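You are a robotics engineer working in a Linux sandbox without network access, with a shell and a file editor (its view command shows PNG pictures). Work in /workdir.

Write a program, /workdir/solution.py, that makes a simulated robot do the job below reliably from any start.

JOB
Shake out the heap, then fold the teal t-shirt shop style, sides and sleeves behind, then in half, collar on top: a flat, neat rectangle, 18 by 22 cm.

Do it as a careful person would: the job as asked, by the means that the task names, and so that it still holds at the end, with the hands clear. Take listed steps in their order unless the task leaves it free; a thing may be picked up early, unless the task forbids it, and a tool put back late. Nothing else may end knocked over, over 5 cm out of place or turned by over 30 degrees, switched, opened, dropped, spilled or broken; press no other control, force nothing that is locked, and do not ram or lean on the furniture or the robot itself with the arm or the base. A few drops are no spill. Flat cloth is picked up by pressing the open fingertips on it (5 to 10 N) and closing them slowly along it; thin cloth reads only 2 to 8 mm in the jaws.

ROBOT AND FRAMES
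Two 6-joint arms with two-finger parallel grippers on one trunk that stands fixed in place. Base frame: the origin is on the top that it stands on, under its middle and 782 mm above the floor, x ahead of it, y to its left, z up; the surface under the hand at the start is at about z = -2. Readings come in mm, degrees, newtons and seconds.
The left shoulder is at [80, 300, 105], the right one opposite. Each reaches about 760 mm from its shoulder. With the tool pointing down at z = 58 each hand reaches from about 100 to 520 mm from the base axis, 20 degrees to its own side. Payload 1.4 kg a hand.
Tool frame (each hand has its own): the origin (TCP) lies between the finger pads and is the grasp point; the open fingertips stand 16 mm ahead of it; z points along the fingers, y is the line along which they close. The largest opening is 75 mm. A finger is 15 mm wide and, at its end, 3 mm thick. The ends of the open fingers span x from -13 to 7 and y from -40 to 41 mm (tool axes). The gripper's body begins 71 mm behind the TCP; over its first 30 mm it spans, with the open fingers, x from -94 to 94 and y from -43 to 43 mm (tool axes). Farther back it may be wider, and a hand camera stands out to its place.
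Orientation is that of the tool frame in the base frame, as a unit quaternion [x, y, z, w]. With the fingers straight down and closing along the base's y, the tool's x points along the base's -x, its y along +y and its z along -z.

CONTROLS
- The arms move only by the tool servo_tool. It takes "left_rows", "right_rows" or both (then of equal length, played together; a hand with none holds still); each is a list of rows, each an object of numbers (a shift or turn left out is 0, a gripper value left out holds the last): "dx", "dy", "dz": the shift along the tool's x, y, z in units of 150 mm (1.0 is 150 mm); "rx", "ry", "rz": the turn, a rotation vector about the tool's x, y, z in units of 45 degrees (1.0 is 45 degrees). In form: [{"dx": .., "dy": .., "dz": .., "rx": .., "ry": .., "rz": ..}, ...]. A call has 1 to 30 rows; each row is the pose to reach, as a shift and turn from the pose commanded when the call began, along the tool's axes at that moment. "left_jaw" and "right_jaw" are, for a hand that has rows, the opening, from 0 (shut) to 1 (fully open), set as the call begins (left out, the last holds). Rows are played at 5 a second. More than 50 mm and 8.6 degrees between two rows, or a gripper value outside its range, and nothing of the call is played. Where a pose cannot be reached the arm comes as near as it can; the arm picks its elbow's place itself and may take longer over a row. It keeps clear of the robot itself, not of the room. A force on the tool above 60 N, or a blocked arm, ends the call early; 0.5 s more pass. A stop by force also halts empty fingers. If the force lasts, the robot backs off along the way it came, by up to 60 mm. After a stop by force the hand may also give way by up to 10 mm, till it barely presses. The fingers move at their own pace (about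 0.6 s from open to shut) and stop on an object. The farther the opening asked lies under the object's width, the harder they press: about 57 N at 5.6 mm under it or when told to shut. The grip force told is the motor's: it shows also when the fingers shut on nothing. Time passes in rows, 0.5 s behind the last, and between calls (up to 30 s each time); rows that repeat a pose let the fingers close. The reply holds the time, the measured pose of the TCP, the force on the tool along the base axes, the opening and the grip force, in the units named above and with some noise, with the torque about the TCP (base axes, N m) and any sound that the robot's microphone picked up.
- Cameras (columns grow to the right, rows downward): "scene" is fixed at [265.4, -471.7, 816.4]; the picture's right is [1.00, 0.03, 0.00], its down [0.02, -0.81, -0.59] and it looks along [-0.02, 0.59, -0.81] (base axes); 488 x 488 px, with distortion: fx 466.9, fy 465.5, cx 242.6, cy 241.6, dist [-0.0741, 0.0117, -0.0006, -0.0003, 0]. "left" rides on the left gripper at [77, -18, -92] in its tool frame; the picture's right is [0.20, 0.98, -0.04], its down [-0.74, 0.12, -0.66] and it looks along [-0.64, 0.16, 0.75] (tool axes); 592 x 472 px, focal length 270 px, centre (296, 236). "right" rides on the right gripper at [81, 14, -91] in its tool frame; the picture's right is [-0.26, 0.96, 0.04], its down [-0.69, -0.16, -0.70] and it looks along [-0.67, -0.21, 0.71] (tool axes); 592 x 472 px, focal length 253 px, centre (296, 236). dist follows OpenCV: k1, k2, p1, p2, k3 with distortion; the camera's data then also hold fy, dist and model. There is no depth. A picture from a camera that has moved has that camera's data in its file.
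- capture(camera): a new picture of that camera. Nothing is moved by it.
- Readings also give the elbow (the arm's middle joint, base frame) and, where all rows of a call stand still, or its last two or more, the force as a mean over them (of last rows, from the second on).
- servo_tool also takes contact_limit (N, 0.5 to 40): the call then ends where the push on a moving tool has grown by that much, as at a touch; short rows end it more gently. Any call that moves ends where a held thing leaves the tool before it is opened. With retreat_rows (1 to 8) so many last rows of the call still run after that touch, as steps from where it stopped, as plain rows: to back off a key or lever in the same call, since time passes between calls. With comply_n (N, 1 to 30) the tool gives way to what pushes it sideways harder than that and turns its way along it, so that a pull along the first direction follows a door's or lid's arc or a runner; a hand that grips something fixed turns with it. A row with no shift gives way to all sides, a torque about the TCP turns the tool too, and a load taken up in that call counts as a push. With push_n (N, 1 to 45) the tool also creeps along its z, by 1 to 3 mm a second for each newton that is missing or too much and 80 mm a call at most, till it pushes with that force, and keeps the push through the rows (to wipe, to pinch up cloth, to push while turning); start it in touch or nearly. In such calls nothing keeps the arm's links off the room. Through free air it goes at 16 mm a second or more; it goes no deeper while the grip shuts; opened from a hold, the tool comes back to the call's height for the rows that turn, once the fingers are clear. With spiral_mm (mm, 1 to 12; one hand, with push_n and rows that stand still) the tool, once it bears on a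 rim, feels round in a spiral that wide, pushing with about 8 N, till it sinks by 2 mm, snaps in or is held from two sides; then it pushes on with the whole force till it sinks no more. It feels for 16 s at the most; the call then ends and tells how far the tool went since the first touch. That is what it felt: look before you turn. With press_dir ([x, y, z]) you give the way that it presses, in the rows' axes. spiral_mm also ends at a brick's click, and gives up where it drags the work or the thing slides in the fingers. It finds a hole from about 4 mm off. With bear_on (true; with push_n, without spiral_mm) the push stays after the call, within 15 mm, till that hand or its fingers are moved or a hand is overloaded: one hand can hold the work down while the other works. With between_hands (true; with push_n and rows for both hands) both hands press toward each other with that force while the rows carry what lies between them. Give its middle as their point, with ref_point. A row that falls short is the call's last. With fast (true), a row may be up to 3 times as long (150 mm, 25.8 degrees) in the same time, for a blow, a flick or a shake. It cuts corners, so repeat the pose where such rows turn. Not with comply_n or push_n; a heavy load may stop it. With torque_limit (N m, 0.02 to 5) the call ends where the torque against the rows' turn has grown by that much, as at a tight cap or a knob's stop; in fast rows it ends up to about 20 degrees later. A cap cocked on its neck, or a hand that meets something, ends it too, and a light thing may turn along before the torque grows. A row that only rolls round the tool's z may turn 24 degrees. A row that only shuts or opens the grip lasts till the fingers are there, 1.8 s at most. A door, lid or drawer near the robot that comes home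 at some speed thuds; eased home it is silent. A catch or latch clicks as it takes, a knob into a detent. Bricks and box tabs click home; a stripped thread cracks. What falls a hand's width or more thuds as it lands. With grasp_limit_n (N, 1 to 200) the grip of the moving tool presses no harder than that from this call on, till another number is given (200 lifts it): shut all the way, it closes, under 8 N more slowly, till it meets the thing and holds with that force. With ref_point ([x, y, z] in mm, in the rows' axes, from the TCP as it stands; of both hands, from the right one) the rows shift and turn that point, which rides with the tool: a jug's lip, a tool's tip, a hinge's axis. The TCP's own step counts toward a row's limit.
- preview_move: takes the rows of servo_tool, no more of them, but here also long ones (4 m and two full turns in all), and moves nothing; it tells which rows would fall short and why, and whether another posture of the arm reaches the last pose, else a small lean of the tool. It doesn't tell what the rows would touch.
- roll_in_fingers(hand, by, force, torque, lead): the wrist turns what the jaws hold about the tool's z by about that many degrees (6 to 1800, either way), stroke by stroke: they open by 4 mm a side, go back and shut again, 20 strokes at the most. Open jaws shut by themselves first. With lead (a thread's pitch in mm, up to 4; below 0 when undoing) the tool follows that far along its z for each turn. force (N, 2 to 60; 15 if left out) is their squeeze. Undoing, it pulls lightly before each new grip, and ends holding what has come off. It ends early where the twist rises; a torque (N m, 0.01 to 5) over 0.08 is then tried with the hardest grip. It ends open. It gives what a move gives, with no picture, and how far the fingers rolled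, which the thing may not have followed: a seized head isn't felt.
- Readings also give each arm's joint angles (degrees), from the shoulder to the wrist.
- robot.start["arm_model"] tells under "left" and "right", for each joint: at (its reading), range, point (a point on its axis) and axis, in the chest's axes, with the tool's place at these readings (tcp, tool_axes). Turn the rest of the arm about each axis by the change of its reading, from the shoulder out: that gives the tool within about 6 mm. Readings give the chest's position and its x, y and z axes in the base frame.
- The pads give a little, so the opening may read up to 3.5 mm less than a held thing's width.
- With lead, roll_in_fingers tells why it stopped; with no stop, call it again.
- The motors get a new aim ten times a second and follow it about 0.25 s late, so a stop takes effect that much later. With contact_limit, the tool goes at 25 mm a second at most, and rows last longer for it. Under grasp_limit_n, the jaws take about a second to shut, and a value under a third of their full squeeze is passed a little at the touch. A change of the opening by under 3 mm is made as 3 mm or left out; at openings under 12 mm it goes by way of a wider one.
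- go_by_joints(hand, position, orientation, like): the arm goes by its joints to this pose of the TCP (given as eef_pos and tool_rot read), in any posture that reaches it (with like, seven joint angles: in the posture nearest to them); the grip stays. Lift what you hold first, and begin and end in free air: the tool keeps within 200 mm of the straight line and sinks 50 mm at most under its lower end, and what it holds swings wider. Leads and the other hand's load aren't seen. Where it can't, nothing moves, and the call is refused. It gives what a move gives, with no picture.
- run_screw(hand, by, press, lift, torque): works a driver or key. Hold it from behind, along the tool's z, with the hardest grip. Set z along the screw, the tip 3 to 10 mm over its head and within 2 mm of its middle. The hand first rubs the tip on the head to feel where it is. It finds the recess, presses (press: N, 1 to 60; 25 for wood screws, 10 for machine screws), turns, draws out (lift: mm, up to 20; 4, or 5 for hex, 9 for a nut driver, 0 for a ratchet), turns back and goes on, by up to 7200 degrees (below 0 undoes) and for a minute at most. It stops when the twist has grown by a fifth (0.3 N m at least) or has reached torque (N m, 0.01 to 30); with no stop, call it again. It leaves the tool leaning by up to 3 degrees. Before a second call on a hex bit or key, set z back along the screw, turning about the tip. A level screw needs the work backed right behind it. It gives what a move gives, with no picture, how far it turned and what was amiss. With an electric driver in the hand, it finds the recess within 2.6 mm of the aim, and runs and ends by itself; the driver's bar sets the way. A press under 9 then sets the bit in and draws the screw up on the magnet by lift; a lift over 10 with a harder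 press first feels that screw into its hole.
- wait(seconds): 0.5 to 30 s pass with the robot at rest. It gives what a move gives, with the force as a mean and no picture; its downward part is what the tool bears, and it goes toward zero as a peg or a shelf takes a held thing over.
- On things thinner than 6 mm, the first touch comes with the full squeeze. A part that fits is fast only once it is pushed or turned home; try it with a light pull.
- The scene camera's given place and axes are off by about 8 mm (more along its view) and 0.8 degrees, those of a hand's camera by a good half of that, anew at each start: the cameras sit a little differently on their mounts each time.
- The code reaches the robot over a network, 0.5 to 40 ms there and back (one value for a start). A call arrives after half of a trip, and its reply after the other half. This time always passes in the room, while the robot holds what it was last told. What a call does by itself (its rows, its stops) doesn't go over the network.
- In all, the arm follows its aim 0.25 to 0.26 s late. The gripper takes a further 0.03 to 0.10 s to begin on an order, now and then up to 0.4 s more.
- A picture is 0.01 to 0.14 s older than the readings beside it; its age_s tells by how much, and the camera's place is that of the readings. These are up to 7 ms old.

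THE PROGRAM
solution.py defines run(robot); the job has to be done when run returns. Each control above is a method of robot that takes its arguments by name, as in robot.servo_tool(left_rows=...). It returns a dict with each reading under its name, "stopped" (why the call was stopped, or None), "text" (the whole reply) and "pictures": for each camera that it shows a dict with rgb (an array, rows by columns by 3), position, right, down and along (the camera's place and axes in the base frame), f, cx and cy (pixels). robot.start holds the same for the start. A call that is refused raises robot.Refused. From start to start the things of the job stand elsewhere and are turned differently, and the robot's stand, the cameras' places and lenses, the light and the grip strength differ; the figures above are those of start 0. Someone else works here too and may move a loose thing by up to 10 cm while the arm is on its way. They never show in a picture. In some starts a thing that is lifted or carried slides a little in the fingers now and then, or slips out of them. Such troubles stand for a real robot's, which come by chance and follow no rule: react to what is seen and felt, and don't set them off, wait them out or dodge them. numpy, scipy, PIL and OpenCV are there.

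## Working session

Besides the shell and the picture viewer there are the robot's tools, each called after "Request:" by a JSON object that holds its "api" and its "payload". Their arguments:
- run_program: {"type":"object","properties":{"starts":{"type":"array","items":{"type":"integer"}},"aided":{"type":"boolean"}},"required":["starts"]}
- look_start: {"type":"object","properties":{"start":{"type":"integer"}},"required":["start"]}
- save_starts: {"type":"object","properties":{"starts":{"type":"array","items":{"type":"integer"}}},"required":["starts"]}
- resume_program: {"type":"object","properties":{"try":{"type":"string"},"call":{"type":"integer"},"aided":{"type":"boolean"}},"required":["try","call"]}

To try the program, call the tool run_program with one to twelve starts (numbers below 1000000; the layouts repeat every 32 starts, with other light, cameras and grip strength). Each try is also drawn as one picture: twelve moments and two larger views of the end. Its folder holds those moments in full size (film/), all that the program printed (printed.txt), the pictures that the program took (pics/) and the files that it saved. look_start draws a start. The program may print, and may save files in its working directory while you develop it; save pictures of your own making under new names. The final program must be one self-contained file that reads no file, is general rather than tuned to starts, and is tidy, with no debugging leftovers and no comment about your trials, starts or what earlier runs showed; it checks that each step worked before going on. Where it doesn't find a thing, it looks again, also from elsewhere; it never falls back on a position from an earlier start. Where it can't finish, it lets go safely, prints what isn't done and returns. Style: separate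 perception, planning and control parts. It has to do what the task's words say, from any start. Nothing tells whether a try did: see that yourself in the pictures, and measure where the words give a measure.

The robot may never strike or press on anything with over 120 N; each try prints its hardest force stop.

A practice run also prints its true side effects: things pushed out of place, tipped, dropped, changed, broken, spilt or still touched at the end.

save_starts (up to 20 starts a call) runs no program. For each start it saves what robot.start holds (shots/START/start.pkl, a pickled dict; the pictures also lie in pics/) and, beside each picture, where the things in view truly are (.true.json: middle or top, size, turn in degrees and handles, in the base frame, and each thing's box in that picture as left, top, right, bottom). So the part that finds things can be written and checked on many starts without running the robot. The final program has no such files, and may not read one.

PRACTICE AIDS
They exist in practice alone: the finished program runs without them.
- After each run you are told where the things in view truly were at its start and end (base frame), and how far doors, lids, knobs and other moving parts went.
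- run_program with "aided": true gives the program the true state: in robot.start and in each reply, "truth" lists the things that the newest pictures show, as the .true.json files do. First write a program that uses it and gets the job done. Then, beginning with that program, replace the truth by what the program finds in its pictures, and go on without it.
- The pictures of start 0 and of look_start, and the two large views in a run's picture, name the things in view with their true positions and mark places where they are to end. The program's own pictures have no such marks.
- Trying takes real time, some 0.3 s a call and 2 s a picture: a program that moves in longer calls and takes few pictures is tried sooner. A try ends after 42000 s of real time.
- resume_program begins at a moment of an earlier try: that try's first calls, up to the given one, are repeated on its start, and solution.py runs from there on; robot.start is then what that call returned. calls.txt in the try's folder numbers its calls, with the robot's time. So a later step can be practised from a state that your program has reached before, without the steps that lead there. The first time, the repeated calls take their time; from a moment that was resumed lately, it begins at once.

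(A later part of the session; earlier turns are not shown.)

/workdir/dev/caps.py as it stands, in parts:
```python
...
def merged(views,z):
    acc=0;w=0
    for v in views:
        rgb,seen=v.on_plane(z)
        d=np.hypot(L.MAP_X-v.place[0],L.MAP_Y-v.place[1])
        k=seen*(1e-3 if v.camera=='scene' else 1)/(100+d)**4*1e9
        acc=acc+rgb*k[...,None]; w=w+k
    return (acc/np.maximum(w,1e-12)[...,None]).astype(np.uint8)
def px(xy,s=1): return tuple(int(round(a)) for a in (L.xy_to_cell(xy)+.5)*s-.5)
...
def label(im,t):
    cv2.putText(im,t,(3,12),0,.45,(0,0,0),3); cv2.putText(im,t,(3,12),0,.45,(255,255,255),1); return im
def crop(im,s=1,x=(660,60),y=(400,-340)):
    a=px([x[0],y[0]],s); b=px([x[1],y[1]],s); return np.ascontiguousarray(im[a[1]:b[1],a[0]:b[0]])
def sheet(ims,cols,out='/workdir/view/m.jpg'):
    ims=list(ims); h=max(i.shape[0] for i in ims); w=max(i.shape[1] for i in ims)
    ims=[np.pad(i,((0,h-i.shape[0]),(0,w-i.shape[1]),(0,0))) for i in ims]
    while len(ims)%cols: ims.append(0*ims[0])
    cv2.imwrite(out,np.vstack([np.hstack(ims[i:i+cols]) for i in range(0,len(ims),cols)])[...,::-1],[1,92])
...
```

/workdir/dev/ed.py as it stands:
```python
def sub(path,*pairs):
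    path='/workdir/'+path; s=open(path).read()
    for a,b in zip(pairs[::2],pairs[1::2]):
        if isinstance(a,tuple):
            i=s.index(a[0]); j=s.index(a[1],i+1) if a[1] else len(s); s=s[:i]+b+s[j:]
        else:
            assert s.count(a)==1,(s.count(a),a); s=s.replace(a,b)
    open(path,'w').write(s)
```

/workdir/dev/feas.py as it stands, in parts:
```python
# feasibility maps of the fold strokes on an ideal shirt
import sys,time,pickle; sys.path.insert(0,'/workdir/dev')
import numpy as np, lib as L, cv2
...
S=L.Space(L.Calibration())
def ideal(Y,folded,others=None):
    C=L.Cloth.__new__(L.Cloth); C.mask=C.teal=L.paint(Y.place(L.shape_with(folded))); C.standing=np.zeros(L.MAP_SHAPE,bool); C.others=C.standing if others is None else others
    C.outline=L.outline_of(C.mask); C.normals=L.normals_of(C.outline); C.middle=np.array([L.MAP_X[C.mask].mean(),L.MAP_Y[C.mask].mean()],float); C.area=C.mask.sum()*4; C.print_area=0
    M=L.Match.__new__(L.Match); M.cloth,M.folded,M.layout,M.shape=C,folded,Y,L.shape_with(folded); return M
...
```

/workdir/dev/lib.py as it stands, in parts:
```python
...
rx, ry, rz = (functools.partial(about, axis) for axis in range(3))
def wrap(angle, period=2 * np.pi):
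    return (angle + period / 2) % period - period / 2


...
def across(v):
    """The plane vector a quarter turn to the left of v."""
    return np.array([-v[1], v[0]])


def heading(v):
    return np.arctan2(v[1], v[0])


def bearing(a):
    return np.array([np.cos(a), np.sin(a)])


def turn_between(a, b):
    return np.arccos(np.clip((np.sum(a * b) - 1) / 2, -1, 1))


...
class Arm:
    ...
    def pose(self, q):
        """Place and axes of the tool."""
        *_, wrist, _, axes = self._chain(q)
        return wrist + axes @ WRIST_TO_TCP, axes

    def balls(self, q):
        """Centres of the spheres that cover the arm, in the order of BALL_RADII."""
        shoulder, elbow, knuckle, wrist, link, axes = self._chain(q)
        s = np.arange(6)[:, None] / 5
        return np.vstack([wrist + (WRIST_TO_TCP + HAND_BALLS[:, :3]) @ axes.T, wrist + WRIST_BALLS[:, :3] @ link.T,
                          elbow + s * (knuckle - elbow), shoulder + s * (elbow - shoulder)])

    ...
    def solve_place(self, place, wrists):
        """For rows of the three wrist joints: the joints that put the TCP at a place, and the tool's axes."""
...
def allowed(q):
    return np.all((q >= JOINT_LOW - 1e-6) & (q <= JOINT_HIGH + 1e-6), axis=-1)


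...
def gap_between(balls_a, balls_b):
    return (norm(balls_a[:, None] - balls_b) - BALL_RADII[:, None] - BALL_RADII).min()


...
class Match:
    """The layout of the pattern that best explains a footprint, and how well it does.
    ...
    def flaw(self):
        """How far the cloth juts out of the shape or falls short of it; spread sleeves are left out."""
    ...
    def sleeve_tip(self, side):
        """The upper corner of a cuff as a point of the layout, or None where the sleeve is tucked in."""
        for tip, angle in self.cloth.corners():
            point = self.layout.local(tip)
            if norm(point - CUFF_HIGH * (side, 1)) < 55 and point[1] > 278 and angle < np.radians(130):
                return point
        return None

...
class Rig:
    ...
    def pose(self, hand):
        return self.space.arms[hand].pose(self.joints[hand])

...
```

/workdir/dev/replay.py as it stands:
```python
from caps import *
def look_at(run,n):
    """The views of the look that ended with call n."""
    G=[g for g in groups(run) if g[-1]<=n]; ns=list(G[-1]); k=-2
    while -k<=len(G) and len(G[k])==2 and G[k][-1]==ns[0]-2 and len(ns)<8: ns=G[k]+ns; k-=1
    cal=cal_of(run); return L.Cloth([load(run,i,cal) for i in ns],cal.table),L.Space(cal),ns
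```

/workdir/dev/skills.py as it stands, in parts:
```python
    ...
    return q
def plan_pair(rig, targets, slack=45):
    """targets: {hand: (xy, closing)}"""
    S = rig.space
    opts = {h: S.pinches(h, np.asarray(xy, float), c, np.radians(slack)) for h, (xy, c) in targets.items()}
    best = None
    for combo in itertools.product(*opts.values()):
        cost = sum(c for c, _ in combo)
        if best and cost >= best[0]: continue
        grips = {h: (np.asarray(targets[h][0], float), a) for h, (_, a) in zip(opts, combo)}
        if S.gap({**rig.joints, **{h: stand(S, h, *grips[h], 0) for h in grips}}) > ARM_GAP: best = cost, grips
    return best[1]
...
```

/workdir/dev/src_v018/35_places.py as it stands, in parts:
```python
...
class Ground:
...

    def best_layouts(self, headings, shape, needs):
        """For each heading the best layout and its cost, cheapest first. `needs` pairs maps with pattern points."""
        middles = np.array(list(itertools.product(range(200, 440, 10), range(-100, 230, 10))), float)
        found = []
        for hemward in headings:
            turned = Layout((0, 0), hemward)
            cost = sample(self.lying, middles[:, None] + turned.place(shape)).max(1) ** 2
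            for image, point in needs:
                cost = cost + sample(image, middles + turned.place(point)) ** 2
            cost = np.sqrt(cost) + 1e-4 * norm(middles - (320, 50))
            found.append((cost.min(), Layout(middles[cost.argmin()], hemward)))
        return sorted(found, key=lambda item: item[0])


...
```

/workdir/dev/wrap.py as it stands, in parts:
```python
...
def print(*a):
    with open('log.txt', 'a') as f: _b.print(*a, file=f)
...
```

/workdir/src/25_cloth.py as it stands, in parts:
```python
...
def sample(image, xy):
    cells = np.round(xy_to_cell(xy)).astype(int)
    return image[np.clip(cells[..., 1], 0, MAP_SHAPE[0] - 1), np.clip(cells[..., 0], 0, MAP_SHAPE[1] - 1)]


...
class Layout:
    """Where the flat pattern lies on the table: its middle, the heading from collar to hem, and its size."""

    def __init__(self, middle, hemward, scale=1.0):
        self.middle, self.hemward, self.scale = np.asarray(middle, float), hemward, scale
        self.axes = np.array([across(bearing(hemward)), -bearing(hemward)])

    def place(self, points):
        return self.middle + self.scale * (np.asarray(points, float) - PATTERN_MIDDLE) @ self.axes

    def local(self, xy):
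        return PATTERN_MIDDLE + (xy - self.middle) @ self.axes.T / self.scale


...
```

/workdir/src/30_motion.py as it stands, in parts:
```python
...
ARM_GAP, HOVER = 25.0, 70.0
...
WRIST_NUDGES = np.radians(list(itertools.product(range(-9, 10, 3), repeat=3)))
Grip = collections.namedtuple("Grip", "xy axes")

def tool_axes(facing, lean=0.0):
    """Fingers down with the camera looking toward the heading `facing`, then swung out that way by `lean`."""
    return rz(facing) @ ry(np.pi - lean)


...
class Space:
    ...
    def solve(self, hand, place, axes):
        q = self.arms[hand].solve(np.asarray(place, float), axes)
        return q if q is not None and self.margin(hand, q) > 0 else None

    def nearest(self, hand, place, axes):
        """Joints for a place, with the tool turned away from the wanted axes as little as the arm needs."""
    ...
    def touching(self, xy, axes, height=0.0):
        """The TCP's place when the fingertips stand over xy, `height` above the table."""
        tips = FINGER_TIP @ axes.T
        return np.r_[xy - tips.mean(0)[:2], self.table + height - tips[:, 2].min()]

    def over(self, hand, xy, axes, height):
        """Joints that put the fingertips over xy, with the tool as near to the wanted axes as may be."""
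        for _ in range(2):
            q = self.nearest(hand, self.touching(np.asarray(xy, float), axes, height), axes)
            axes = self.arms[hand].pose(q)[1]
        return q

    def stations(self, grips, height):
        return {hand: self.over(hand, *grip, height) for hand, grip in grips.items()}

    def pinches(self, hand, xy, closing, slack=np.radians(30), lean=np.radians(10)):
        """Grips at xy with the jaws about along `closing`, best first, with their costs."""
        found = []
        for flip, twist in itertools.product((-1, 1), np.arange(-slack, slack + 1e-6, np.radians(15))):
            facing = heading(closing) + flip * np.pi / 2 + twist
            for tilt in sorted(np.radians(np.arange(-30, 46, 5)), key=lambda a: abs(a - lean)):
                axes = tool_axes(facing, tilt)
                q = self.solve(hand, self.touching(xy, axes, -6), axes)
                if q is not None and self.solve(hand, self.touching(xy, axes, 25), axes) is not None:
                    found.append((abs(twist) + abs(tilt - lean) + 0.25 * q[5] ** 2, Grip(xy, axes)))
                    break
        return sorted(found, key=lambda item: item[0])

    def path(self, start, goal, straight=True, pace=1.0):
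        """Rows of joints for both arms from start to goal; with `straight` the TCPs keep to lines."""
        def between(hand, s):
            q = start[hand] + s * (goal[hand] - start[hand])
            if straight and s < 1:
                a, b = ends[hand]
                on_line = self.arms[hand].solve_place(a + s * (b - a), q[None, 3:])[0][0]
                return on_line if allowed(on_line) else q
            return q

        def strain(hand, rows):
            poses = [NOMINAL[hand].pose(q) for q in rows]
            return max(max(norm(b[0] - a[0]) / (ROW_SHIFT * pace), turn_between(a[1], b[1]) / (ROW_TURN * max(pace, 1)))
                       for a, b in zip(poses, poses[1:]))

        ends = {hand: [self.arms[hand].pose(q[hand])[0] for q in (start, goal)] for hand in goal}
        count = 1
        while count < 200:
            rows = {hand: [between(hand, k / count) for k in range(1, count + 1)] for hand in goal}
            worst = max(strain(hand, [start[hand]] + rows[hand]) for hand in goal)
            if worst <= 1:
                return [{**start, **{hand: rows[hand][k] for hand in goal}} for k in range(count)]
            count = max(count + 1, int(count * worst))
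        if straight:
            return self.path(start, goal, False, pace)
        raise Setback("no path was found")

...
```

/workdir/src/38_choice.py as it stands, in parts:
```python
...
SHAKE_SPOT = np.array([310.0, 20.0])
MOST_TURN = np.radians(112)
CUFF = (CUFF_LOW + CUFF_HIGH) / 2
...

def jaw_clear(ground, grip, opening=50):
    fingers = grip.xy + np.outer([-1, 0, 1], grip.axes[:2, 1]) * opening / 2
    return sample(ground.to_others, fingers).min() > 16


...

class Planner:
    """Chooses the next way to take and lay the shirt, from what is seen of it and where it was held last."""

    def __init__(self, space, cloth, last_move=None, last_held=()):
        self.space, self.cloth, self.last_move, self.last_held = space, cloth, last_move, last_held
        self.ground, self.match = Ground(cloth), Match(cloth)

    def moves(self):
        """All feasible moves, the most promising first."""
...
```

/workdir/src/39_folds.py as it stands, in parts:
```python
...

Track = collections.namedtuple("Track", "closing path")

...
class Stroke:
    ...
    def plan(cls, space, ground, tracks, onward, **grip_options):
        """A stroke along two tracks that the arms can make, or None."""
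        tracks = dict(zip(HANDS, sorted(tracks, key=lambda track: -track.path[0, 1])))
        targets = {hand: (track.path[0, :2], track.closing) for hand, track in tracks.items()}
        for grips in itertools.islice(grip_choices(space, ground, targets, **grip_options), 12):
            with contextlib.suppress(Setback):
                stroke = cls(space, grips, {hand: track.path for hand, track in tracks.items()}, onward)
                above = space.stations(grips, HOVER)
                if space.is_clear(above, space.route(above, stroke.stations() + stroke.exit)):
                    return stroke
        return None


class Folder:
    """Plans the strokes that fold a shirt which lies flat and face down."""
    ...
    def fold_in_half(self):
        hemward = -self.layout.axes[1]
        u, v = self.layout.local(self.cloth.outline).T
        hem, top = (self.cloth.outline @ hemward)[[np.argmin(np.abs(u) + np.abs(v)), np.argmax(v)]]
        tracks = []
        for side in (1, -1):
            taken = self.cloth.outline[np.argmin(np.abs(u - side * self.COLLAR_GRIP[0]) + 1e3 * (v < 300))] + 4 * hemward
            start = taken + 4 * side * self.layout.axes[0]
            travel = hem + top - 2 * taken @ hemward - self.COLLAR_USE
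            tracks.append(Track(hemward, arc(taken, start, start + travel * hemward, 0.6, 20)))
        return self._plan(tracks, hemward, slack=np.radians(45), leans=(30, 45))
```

View /workdir/view/m.jpg

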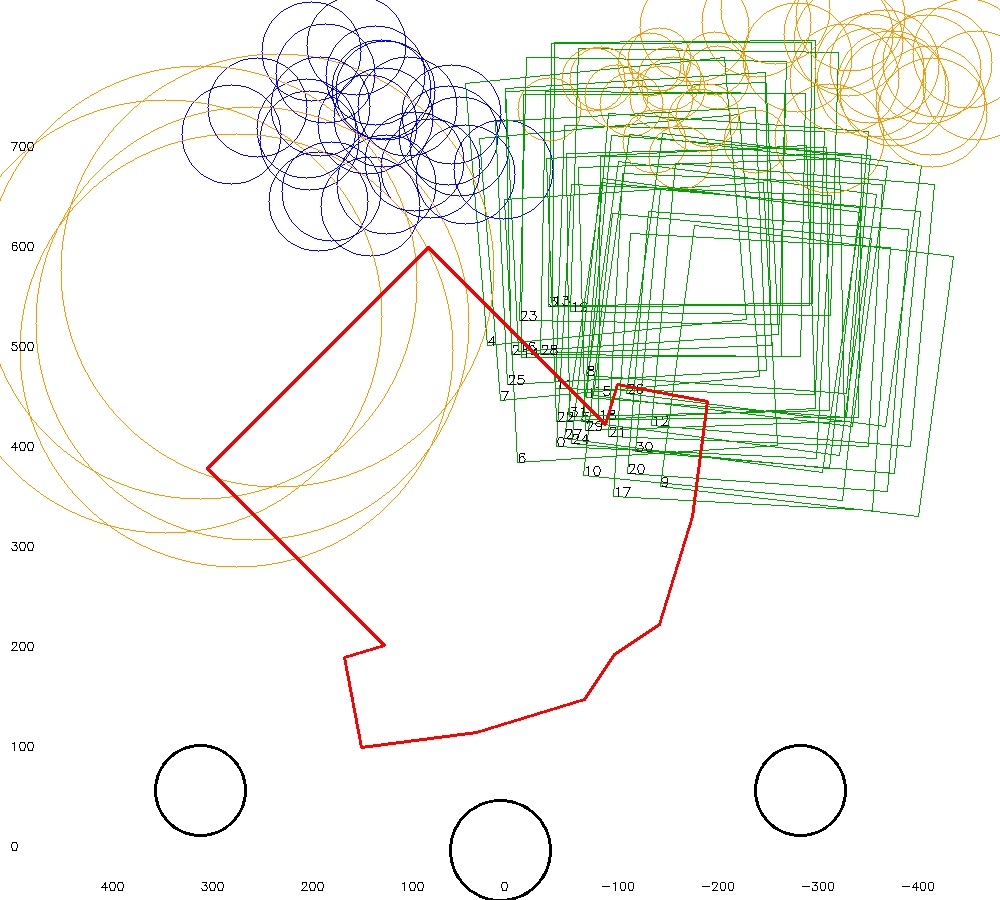

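```bash
cd /workdir && cat > /tmp/e1.py <<'EOF'
import sys; sys.path.insert(0,'/workdir/dev')
from ed import sub
sub('src/25_cloth.py',
'''self.axes = np.array([across(bearing(hemward)), -bearing(hemward)])''',
'''self.axes = np.stack([across(bearing(hemward)).T, -bearing(hemward).T], -2)''',
'''"""Where the flat pattern lies on the table: its middle, the heading from collar to hem, and its size."""''',
'''"""Where the flat pattern lies: its middle, the heading from collar to hem, and its size; or an array of such."""''')
sub('src/30_motion.py',
('    def pinches(','    def path('),
'''    def shifted(self, hand, q, shift):
        """Joints that move the TCP by a shift while the wrist stays as it is."""
        place, axes = self.arms[hand].pose(q)
        moved = self.arms[hand].solve_place(place + shift, q[None, 3:])[0][0]
        return moved if allowed(moved) else self.nearest(hand, place + shift, axes)

    def pinches(self, hand, xy, closing, slack):
        """Grips at xy whose jaws close within `slack` degrees of a line, with their costs."""
        for twist, lean in itertools.product(range(-90, 270, 15), LEANS):
            axes, skew = tool_axes(heading(closing) + np.radians(twist + 90), np.radians(lean)), abs(wrap(twist, 180))
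            q = self.solve(hand, self.touching(xy, axes, -6), axes) if skew <= slack else None
            if q is not None and self.solve(hand, self.touching(xy, axes, 25), axes) is not None:
                yield np.radians(skew + 1.5 * abs(lean - 10)) + 0.25 * q[5] ** 2, Grip(xy, axes)

''',
'''Grip = collections''','''LEANS = (-30, -20, -10, 0, 10, 20, 30, 38, 45)
Grip = collections''')
sub('src/38_choice.py',
('def jaw_clear(','class Planner'),
'''def grip_choices(space, ground, tracks, slack=90):
    """Grips for the hands in `tracks` with which the arms keep apart along their paths, best first."""
    @functools.cache
    def sweep(hand, k):
        grip, path = options[hand][k][1], tracks[hand].path
        axes = rz(path[-1, 3]) @ grip.axes
        with contextlib.suppress(Setback):
            if space.solve(hand, space.touching(path[-1, :2], axes, path[-1, 2]), axes) is not None:
                return [space.arms[hand].balls(space.over(hand, (x, y), rz(yaw) @ grip.axes, height))
                        for x, y, height, yaw in [path[-1], (*grip.xy, HOVER, 0), *path[:-1:5]]]
        return None

    options = {hand: [(cost, grip) for cost, grip in space.pinches(hand, track.path[0, :2], track.closing, slack)
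                      if ground.is_bare(grip.xy + np.outer([-0.5, 0.5], grip.axes[:2, 1]) * track.opening)]
               for hand, track in tracks.items()}
    costs = functools.reduce(np.add.outer, (np.array([cost for cost, _ in found]) for found in options.values()))
    for choice in zip(*np.unravel_index(np.argsort(costs, None), costs.shape)) if costs.size else ():
        sweeps = list(map(sweep, tracks, choice))
        if all(sweeps) and (len(sweeps) == 1 or all(gap_between(a, b) > ARM_GAP + 3 for a, b in zip(*sweeps))):
            yield {hand: options[hand][k][1] for hand, k in zip(tracks, choice)}


''')
sub('src/35_places.py','''    def best_layouts(''','''    def is_bare(self, fingers):
        return sample(self.to_others, fingers).min() > 15

    def best_layouts(''')
sub('src/39_folds.py','"closing path")','"closing path opening", defaults=[26.0])',
'''        targets = {hand: (track.path[0, :2], track.closing) for hand, track in tracks.items()}
''','','grip_choices(space, ground, targets, **grip_options), 12','grip_choices(space, ground, tracks, **grip_options), 12',
'slack=np.radians(45), leans=(30, 45)','slack=45')
EOF
python3 /tmp/e1.py && ./build.sh final && cat > dev/feas2.py <<'EOF'
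from feas import *
def one(a):
    op,th,x,y=a; Y=L.Layout((x,y),np.radians(th)); t=time.time()
    F=L.Folder(S,ideal(Y,{'far':(1,),'ffar':(1,),'near':(),'fnear':(),'half':(1,-1)}[op]))
    st=F.fold_in_half() if op=='half' else (F.free_sleeve if op in('ffar','fnear') else F.fold_side)(-1 if 'far' in op else 1)
    lean=None if not st else max(np.degrees(np.arccos(-g.axes[2,2])) for g in st.grips.values())
    return a,(lean,time.time()-t)
if __name__=='__main__':
    TH=range(10,71,10); X=range(240,401,20); Yy=range(140,-81,-20); ops=sys.argv[1:]
    for op in ops:
        with Pool(2) as p: R=dict(p.map(one,[(op,th,x,y) for th in TH for x in X for y in Yy],4))
        pickle.dump(R,open('/tmp/feas2_%s.pkl'%op,'wb'))
        print(op,'theta',list(TH),'y',Yy,'mean t %.1f max %.1f'%(np.mean([v[1] for k,v in R.items() if k[0]==op]),np.max([v[1] for k,v in R.items() if k[0]==op])))
        for x in X[::-1]: print(x,*[''.join('.' if R[op,th,x,y][0] is None else '%d'%((R[op,th,x,y][0]+5.5)//10) for y in Yy) for th in TH],flush=True)
EOF
cd dev; time OMP_NUM_THREADS=1 timeout 570 python3 feas2.py near far
```

```text
near theta [10, 20, 30, 40, 50, 60, 70] y range(140, -81, -20) mean t 0.2 max 2.9
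400 ............ .......44444 ....44444433 ...443322221 ..4322111111 ..4311111111 ..3211111111
380 ............ ......444444 .....4443333 ...443322111 ..4322111111 ..4311111111 ..3211111111
360 ............ .......44444 .....4433332 ...443222111 ..4322111111 ..4311111111 ..3211111111
340 ............ .......44444 .....4433222 ...443322111 ..4332211222 ..4321232222 ..3422222211
320 ............ .......44444 .....4433221 ....43222212 ..443311223. ..43122..... ..322.....21
300 ............ .......44334 .....4433321 ....44411122 ..4441113... ..4312...... ..32.......2
280 ............ .......44343 ......443321 ....4431122. ..434112.... ..4322...... ..3........2
260 ............ .......44344 .....3443312 ....344112.. ..43222..... ..432....... ...........2
240 ............ .......44444 .....322411. ....32222... ..44333..... ............ ............
far theta [10, 20, 30, 40, 50, 60, 70] y range(140, -81, -20) mean t 0.2 max 0.7
400 ............ 44.......... 444......... 44444....... 44444444.... 33334444444. 443333333444
380 ............ 4444........ 44444....... 3344444..... 3333444444.. 333333334444 333333333333
360 .4444....... ..4444...... 4444444..... 333344444... 333333444444 223333333344 332222223333
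340 444444...... ..44444..... 444344444... 33333344444. 223333334444 222223333333 222222222233
320 33344444.... .44444444... 4433333444.. 332333334444 222223333334 111222222333 222111112222
300 333344444... 4443334444.. 43333333444. 332223333444 112222233333 111111222233 211111111112
280 3333443444.. 44333334444. 333323333444 222222333344 111112223333 111111111222 111111111111
260 4333443344.. 44334333444. 332222233344 221122223334 111111122223 111111111122 111111111111
240 3333323..... 43322433334. 222222233333 211111222333 111111111222 111111111111 111111111111
real	1m57.886s
user	3m47.071s
sys	0m6.342s
```

```bash
cd /workdir/dev; time OMP_NUM_THREADS=1 timeout 570 python3 feas2.py fnear ffar half
```

```text
fnear theta [10, 20, 30, 40, 50, 60, 70] y range(140, -81, -20) mean t 0.2 max 2.4
400 .....4443333 ...433222211 ..4321111111 ...421111111 ...431111111 ...321111111 ..4311111111
380 .....4433332 ...432222111 ..4321111111 ...421111111 ...431111111 ...321111111 ..4311111111
360 .....4433222 ...432221111 ..4321111111 ...421111111 ...431111111 ...321111111 ..4311111111
340 .....4333222 ...432221111 ..4321111111 ...421111111 ...431113111 ...323322111 ..4322111113
320 .....4332221 ...432221111 ..4322211112 ...424222211 ...431..4111 ...311431111 ..4....1111.
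300 .....3332221 ...43322442. ..4333123... ...4223..... ...4......11 .......44111 .........11.
280 .....4332444 ...4434123.. ..443123.... ...42....... ............ ........311. ............
260 ....44434222 ....44123... ..4412...... ...4........ ............ .........1.. ............
240 .....443.... ...332...... ..432....... ............ ............ ............ ............
ffar theta [10, 20, 30, 40, 50, 60, 70] y range(140, -81, -20) mean t 0.2 max 1.5
400 4........... 4........... 44.......... 444......... 444444...... 3344444444.. 333334334444
380 444......... 444......... 4444........ 444444...... 344444444... 333334344444 333333333344
360 3444........ 44444....... 344444...... 33444444.... 3333344444.. 333333343444 222222333333
340 434444...... 344444...... 33344444.... 3333344444.. 333333344444 222233333334 112222223333
320 4333444..... 33334444.... 333334444... 33333334444. 222333333344 222222233333 111111222223
300 3333344..... 233334444... 2233333444.. 223333334444 222222333334 111112222333 111111111222
280 322333...... 22233344.... 22233333444. 122223333444 111122233333 111111122223 111111111112
260 322234...... 122233...... 1122233334.. 1112222333.. 11111122223. 111111111222 111111111111
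240 43232....... 11222....... 11122223.... 111112223... 1111111122.. 1111111111.. 111111111111
half theta [10, 20, 30, 40, 50, 60, 70] y range(140, -81, -20) mean t 0.1 max 0.2
400 .........444 ...........4 ............ ............ ............ ............ ............
380 ..........43 ............ .........4.. ............ ...........4 ............ ............
360 ..........44 ........333. ........44.. ............ ............ ............ ............
340 ............ ........44.. ........44.. .......44... ............ ........4... ............
320 ............ ............ .........4.. .......44... .......4.... ............ ............
300 ............ ............ ............ ........4... ......44.... ............ ............
280 ............ ............ ............ ............ ............ ............ ............
260 ............ ............ ............ ............ ............ ............ ............
240 ............ ............ ............ ............ ............ ............ ............
real	3m0.256s
user	5m46.804s
sys	0m10.355s
```

```bash
cd /workdir && cat > /tmp/e1.py <<'EOF'
import sys; sys.path.insert(0,'/workdir/dev')
from ed import sub
sub('src/38_choice.py',
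('def grip_choices(','class Planner'),
'''def grips_for(space, ground, hand, track, slack):
    """Grips at the start of a track, with costs that grow where the hand has to twist on the way."""
    for cost, grip in space.pinches(hand, track.path[0, :2], track.closing, slack):
        if ground.is_bare(grip.xy + np.outer([-0.5, 0.5], grip.axes[:2, 1]) * track.opening):
            with contextlib.suppress(Setback):
                reached = space.arms[hand].pose(space.along(hand, grip, track.path[-1]))[1]
                twist = turn_between(reached, rz(track.path[-1, 3]) @ grip.axes)
                if twist < MOST_TWIST:
                    yield cost + 2 * twist, grip


def grip_choices(space, ground, tracks, slack=90):
    """Grips for the hands in `tracks` with which the arms keep apart along their paths, best first."""
    @functools.cache
    def sweep(hand, k):
        grip, path = options[hand][k][1], tracks[hand].path
        with contextlib.suppress(Setback):
            return [space.arms[hand].balls(space.along(hand, grip, point))
                    for point in (path[-1], np.r_[grip.xy, HOVER, 0], *path[:-1:5])]
        return None

    options = {hand: list(grips_for(space, ground, hand, track, slack)) for hand, track in tracks.items()}
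    costs = functools.reduce(np.add.outer, (np.array([cost for cost, _ in found]) for found in options.values()))
    for choice in zip(*np.unravel_index(np.argsort(costs, None), costs.shape)) if costs.size else ():
        sweeps = list(map(sweep, tracks, choice))
        if all(sweeps) and (len(sweeps) == 1 or all(gap_between(a, b) > ARM_GAP + 3 for a, b in zip(*sweeps))):
            yield {hand: options[hand][k][1] for hand, k in zip(tracks, choice)}


''','MOST_TURN = np.radians(112)','MOST_TURN, MOST_TWIST = np.radians(112), np.radians(45)')
sub('src/30_motion.py','    def stations(','''    def along(self, hand, grip, waypoint):
        return self.over(hand, waypoint[:2], rz(waypoint[3]) @ grip.axes, waypoint[2])

    def stations(''')
sub('dev/feas2.py','TH=range(10,71,10); X=range(240,401,20); Yy=range(140,-81,-20)','TH=range(0,61,10); X=range(240,421,20); Yy=range(140,-81,-20)')
EOF
python3 /tmp/e1.py && ./build.sh final; cd dev; cat > /tmp/t.py <<'EOF'
from feas import *
np.set_printoptions(precision=0,suppress=True)
for th,x,y in [(60,340,17),(40,330,60),(40,300,60),(30,330,60),(30,360,100),(20,330,100),(45,300,40),(35,300,30)]:
    Y=L.Layout((x,y),np.radians(th)); t=time.time(); st=L.Folder(S,ideal(Y,(1,-1))).fold_in_half()
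    if not st: print(th,x,y,None,time.time()-t); continue
    E=st.stations()[-1]
    f=lambda R:np.degrees([L.wrap(L.heading(R[:,1])-np.pi/2-Y.hemward),np.arccos(-R[2,2])])
    print(th,x,y,[(f(g.axes),f(S.arms[h].pose(E[h])[1])) for h,g in st.grips.items()],'%.1f'%(time.time()-t))
EOF
PYTHONPATH=. python3 /tmp/t.py;  time OMP_NUM_THREADS=1 timeout 550 python3 feas2.py half
```

```text
half theta [0, 10, 20, 30, 40, 50, 60] y range(140, -81, -20) mean t 0.3 max 2.0
420 343444434444 444443344444 .44444444344 444444444344 444444444444 .33444444444 ..44444444..
400 333344434443 434444334444 ..4443344444 444444444344 444444444444 .33444444444 .344444444..
380 .43443444344 444444434444 .44444343343 444444444444 444444344444 .33344444444 .434444444..
360 ..4443444344 443334433444 ...444333333 .44434444444 444433433444 434433444444 .444344444..
340 ...433444334 .3..3443344. ...44344443. .44444434334 444444444444 434444434444 ..44444444..
320 ...444333444 .....4444... ...4........ .........4.. .4....444444 .4..44444444 ..44444444..
300 ............ ............ ............ ............ ........44.. ......444444 ....4.434...
280 ............ ............ ............ ............ ............ ............ ............
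260 ............ ............ ............ ............ ............ ............ ............
240 ............ ............ ............ ............ ............ ............ ............Traceback (most recent call last):
  File "/tmp/t.py", line 1, in <module>
    from feas import *
  File "/workdir/dev/feas.py", line 3, in <module>
    import numpy as np, lib as L, cv2
  File "/workdir/dev/lib.py", line 11, in <module>
    import cv2
ModuleNotFoundError: No module named 'cv2'

real	2m24.167s
user	4m42.189s
sys	0m3.428s
```

```bash
cd /workdir/dev; cp /tmp/t.py t.py; python3 t.py
```

```text
60 340 17 [(array([-120.,   38.]), array([-120.,   38.])), (array([-45.,  20.]), array([-43.,  34.]))] 0.5
40 330 60 [(array([-105.,   20.]), array([-105.,   20.])), (array([75., 38.]), array([70., 38.]))] 0.5
40 300 60 None 0.3728752136230469
30 330 60 None 0.40025782585144043
30 360 100 [(array([-75.,  20.]), array([-75.,  20.])), (array([75., 38.]), array([69., 43.]))] 0.4
20 330 100 None 0.3856174945831299
45 300 40 None 0.38082170486450195
35 300 30 None 0.27901601791381836
```

```bash
cd /workdir/dev; sed -i 's/TH=range(0,61,10); X=range(240,421,20)/TH=range(10,71,10); X=range(240,421,20)/' feas2.py; (OMP_NUM_THREADS=1 python3 feas2.py near far fnear ffar half > /tmp/feas2.txt 2>&1 &) ; cd /workdir; cat > /tmp/t.py <<'EOF'
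import sys; sys.path.insert(0,'/workdir/dev')
from replay import *
ims=[]
items=[('018_start0',[91,114,143,233,262,285]),('018_start3',[103,125]),('018_start7',[155,203]),('018_start9',[106,135,162]),('018_start11',[127,158,187,208,248]),('018_start14',[206,284]),('027_start3',[10,33,56])]
for r,ns in items:
    for n in ns:
        run='/workdir/runs/'+r; C,S,_=look_at(run,n); M=L.Match(C); s=.62
        im=cv2.resize(merged(C.views,S.table+4),None,fx=s,fy=s,interpolation=cv2.INTER_AREA)
        for p,ok in zip(M.layout.place(M.shape),M.on_edge): cv2.circle(im,px(p,s),0,(255,255,255) if ok else (255,60,60),1)
        for sd in (1,-1):
            t=M.sleeve_tip(sd)
            if t is not None: cv2.circle(im,px(M.layout.place(t),s),4,(255,255,0),1)
        ims.append(label(crop(im,s),'%s#%d c%.2f f%.0f'%(r[9:],n,M.cover,M.flaw())))
sheet(ims,6)
EOF
python3 /tmp/t.py
```

```text
(no output)
```

View /workdir/view/m.jpg

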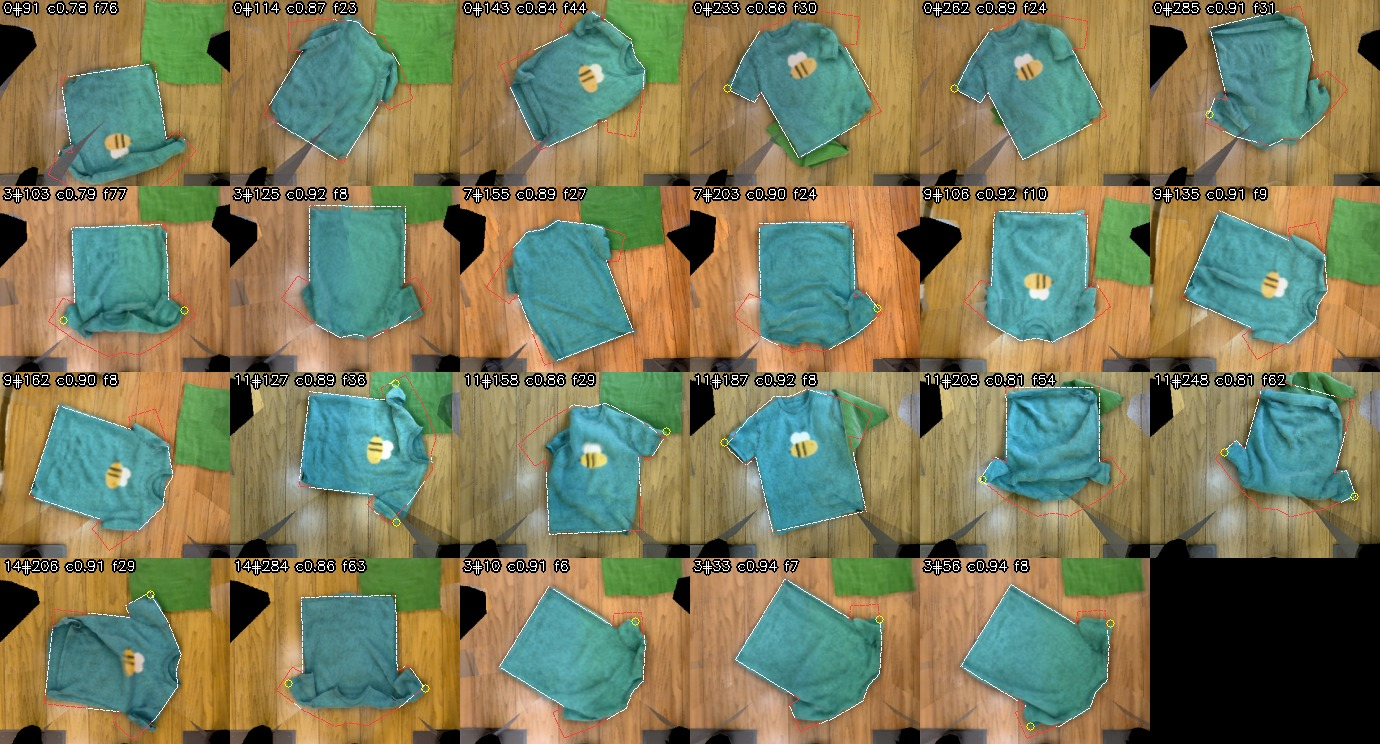

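```bash
cd /workdir; grep -h -B2 -A1 "  !" runs/018_start{1,6,9}/log.txt | cut -c1-420; grep -B3 -A3 -E "SETBACK.*(travel|pinch/move|shake)" runs/018_start{6,7,14}/log.txt | cut -c1-130 | sed 's/runs.018_start//; s/log.txt//'; cat /tmp/feas2.txt | head -3
```

```text
  #246 t359.1 w3854 l[105 60 33] F[1 -4 1] w3.8 r[196 -149 23] F[0 4 2] w2.9 | [261 82 4][440 92 1][316 -97 26][93 87 49][186 -124 10] 0.57 67
  #247 t361.0 w3877 l[106 58 33] F[-0 -1 -0] w37.8 r[196 -158 22] F[0 1 0] w37.8 | [260 83 5][439 92 1][310 -100 23][51 91 8][179 -122 10] 0.60 47
     ! left hand out of reach, approached as far as the arm can: row 1 (row 1: the arm can't take that pose from this posture; short by 0.0 mm and 4.0 degrees)
SETBACK a move ended early carry_out/spread/let_go/set_jaws/play
--
  #28 t14.8 w23 l[218 254 116] F[1 0 0] w43.9 r[303 -109 334] F[1 1 1] w0.0 | [226 295 -5][264 343 -5][290 379 -4][190 230 -5][317 319 -4] 0.24 91
  #30 t15.9 w34 l[220 255 45] F[2 -2 3] w43.9 r[303 -109 334] F[0 0 2] w0.0 | [226 295 -5][264 343 -5][290 379 -4][190 230 -5][320 321 -5] 0.24 84
     ! left hand out of reach, approached as far as the arm can: row 3 (row 3: the arm would meet the robot's body; short by 18.0 mm and 0.0 degrees)
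SETBACK a move ended early carry_out/pinch/move/follow/play
--
  #229 t333.4 w3209 l[512 183 542] F[-5 -1 -2] w2.9 r[183 20 552] F[3 2 -2] w3.5 | [149 -15 264][207 27 528][515 174 552][363 142 118][477 163 302] 0.16 557
  #230 t338.1 w3259 l[422 382 457] F[-2 -0 -1] w2.7 r[102 221 473] F[2 -4 -3] w2.7 | [57 231 191][132 231 466][431 379 460][273 341 22][385 383 211] 0.16 471
     ! right hand out of reach, approached as far as the arm can: row 21 (row 21: the arm would meet the other arm; short by 3.0 mm and 9.0 degrees)
SETBACK a move ended early carry_out/spread/follow/play
  #231 t339.3 w3270 l[423 383 458] F[-1 -1 -2] w45.4 r[97 220 467] F[2 -1 0] w45.4 | [78 250 174][133 217 436][199 228 103][108 243 -4][154 156 4] 0.12 447
  #232 t340.0 w3275 l[423 383 458] F[-1 -0 -2] w45.4 r[98 220 468] F[0 0 0] w45.3 | [117 146 170][138 219 436][167 266 95][108 243 -4][187 188 1] 0.11 446
     ! stopped (left hand): the arm was blocked (arm near the other arm); the commanded pose is now the measured one
  #233 t340.7 w3281 l[423 383 458] F[-1 -1 -2] w45.4 r[101 222 469] F[0 3 3] w45.3 | [132 119 -3][247 212 107][174 302 -4][108 243 -4][188 194 -2] 0.17 133
6/-  #28 t14.8 w23 l[218 254 116] F[1 0 0] w43.9 r[303 -109 334] F[1 1 1] w0.0 | [226 295 -5][264 343 -5][290
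6/-  #30 t15.9 w34 l[220 255 45] F[2 -2 3] w43.9 r[303 -109 334] F[0 0 2] w0.0 | [226 295 -5][264 343 -5][290
6/-     ! left hand out of reach, approached as far as the arm can: row 3 (row 3: the arm would meet the robo
6/:SETBACK a move ended early carry_out/pinch/move/follow/play
6/-  #31 t16.8 w48 l[220 255 45] F[2 -2 3] w43.9 r[303 -108 333] F[0 -1 -1] w45.2 | [226 295 -5][264 343 -5][
6/-  #32 t17.6 w58 l[232 245 83] F[-2 0 -1] w43.9 r[303 -108 333] F[-0 0 -1] w45.2 | [226 295 -5][264 343 -5]
6/-  #33 t18.3 w68 l[242 235 125] F[-1 1 -1] w43.9 r[303 -109 333] F[-1 1 -1] w45.2 | [226 295 -5][264 343 -5
--
6/-LOOK 194 area 0.31 cover 0.35 edge 0.18 up None hemward 317
6/-PLAN heap {'right': array([165.9, 216.3])}
6/-  #195 t156.1 w1273 l[304 259 347] F[0 -1 -0] w0.0 r[152 217 81] F[0 -1 -0] w44.2 | [229 296 -5][261 342 -
6/:SETBACK the way is not clear carry_out/pinch/move/follow
6/-  #197 t157.1 w1275 l[303 258 347] F[-0 0 -1] w44.5 r[153 217 81] F[-0 -3 -1] w44.2 | [229 296 -5][261 342
6/-  #198 t157.8 w1275 l[303 258 347] F[-0 0 -1] w44.5 r[157 205 119] F[-1 -2 -1] w44.2 | [229 296 -5][261 34
6/-  #199 t160.1 w1277 l[271 123 356] F[-0 0 2] w44.5 r[270 -125 357] F[1 1 1] w44.2 | [229 296 -5][261 342 -
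--
6/-  #229 t179.4 w1400 l[300 108 333] F[-0 -0 -1] w0.0 r[302 -111 334] F[-1 -1 0] w0.0 | [231 297 -5][263 346
6/-LOOK 231 area 0.31 cover 0.31 edge 0.18 up None hemward 190
6/-PLAN heap {'right': array([142. , 282.3])}
6/:SETBACK the way is not clear carry_out/pinch/travel
6/-  #232 t183.4 w1406 l[301 108 334] F[0 -0 2] w44.2 r[302 -110 334] F[-1 1 0] w45.2 | [231 297 -5][263 346 
6/-  #233 t184.5 w1407 l[270 124 358] F[-1 -1 -0] w44.2 r[272 -126 358] F[1 1 2] w45.2 | [231 297 -5][263 346
6/-  #236 t186.1 w1409 l[432 213 332] F[-2 1 -2] w0.0 r[431 -216 329] F[-2 0 -2] w0.0 | [231 297 -5][263 346 
--
7/-LOOK 237 area 0.57 cover 0.58 edge 0.30 up None hemward 174
7/-PLAN half2
7/-two [40.  0.]
7/:SETBACK the way is not clear fold/pinch/travel
7/-  #238 t344.0 w3357 l[432 216 328] F[0 -0 -1] w45.4 r[431 -215 328] F[0 0 1] w44.7 | [463 161 0][501 -99 1
7/-  #239 t344.9 w3357 l[274 123 357] F[1 -0 2] w45.4 r[275 -126 354] F[1 -0 1] w44.7 | [463 161 0][501 -99 1
7/-  #242 t346.5 w3359 l[432 213 330] F[-2 -1 -3] w0.0 r[432 -214 328] F[-2 0 -1] w0.0 | [463 161 0][501 -99 
--
14/-  #137 t155.8 w1793 l[303 246 486] F[-0 -1 2] w3.8 r[298 -211 492] F[-0 -0 1] w3.0 | [223 154 221][270 -1
14/-  #138 t156.6 w1801 l[302 252 484] F[0 -2 1] w3.8 r[297 -219 491] F[-1 1 -3] w3.0 | [345 172 186][297 -11
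14/-  #139 t157.3 w1808 l[302 257 485] F[1 -1 -1] w3.8 r[296 -224 490] F[0 1 3] w3.0 | [319 173 189][258 -115
14/:SETBACK a place is out of reach carry_out/spread/shake/<genexpr>/aloft/at/over/nearest
14/-  #140 t160.2 w1838 l[289 124 158] F[-0 -1 1] w3.6 r[286 -122 162] F[1 2 1] w3.0 | [281 145 11][280 -136 
14/-  #141 t161.6 w1853 l[289 124 157] F[2 -0 1] w44.8 r[285 -122 161] F[-0 1 1] w44.6 | [283 147 2][280 -136
14/-  #142 t163.7 w1859 l[272 125 354] F[0 -0 -2] w44.8 r[273 -125 354] F[-2 0 -3] w44.6 | [283 147 2][280 -1
--
14/-  #252 t318.9 w2995 l[228 234 26] F[1 -2 1] w3.0 r[105 -159 25] F[-0 3 1] w2.7 | [305 111 29][287 113 5][
14/-  #253 t319.8 w3002 l[227 233 26] F[2 -1 -0] w38.0 r[105 -160 25] F[1 0 -0] w37.6 | [306 104 28][279 110 
14/-  #254 t320.9 w3009 l[215 237 93] F[0 1 -2] w38.0 r[93 -154 94] F[-0 -1 -2] w37.6 | [306 104 28][279 110 
14/:SETBACK the way is not clear see/look/views_from/travel
14/-  #255 t322.4 w3012 l[215 237 94] F[-0 0 0] w45.0 r[93 -154 94] F[-1 -1 0] w44.6 | [306 104 28][279 110 7
14/-  #256 t323.1 w3013 l[230 231 134] F[-2 0 -1] w45.0 r[93 -154 94] F[0 -1 -1] w44.6 | [306 104 28][279 110
14/-  #257 t325.2 w3014 l[230 231 134] F[-2 1 -2] w45.0 r[104 -156 135] F[1 1 1] w44.6 | [306 104 28][279 110
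near theta [10, 20, 30, 40, 50, 60, 70] y range(140, -81, -20) mean t 0.2 max 2.2
420 ............ .......44444 ....44444433 ...444332222 ..4421111111 ..4311111111 ..3211111111
400 ............ .......44444 ....44444333 ...443322221 ..4322111111 ..4311111111 ..3211111111
```

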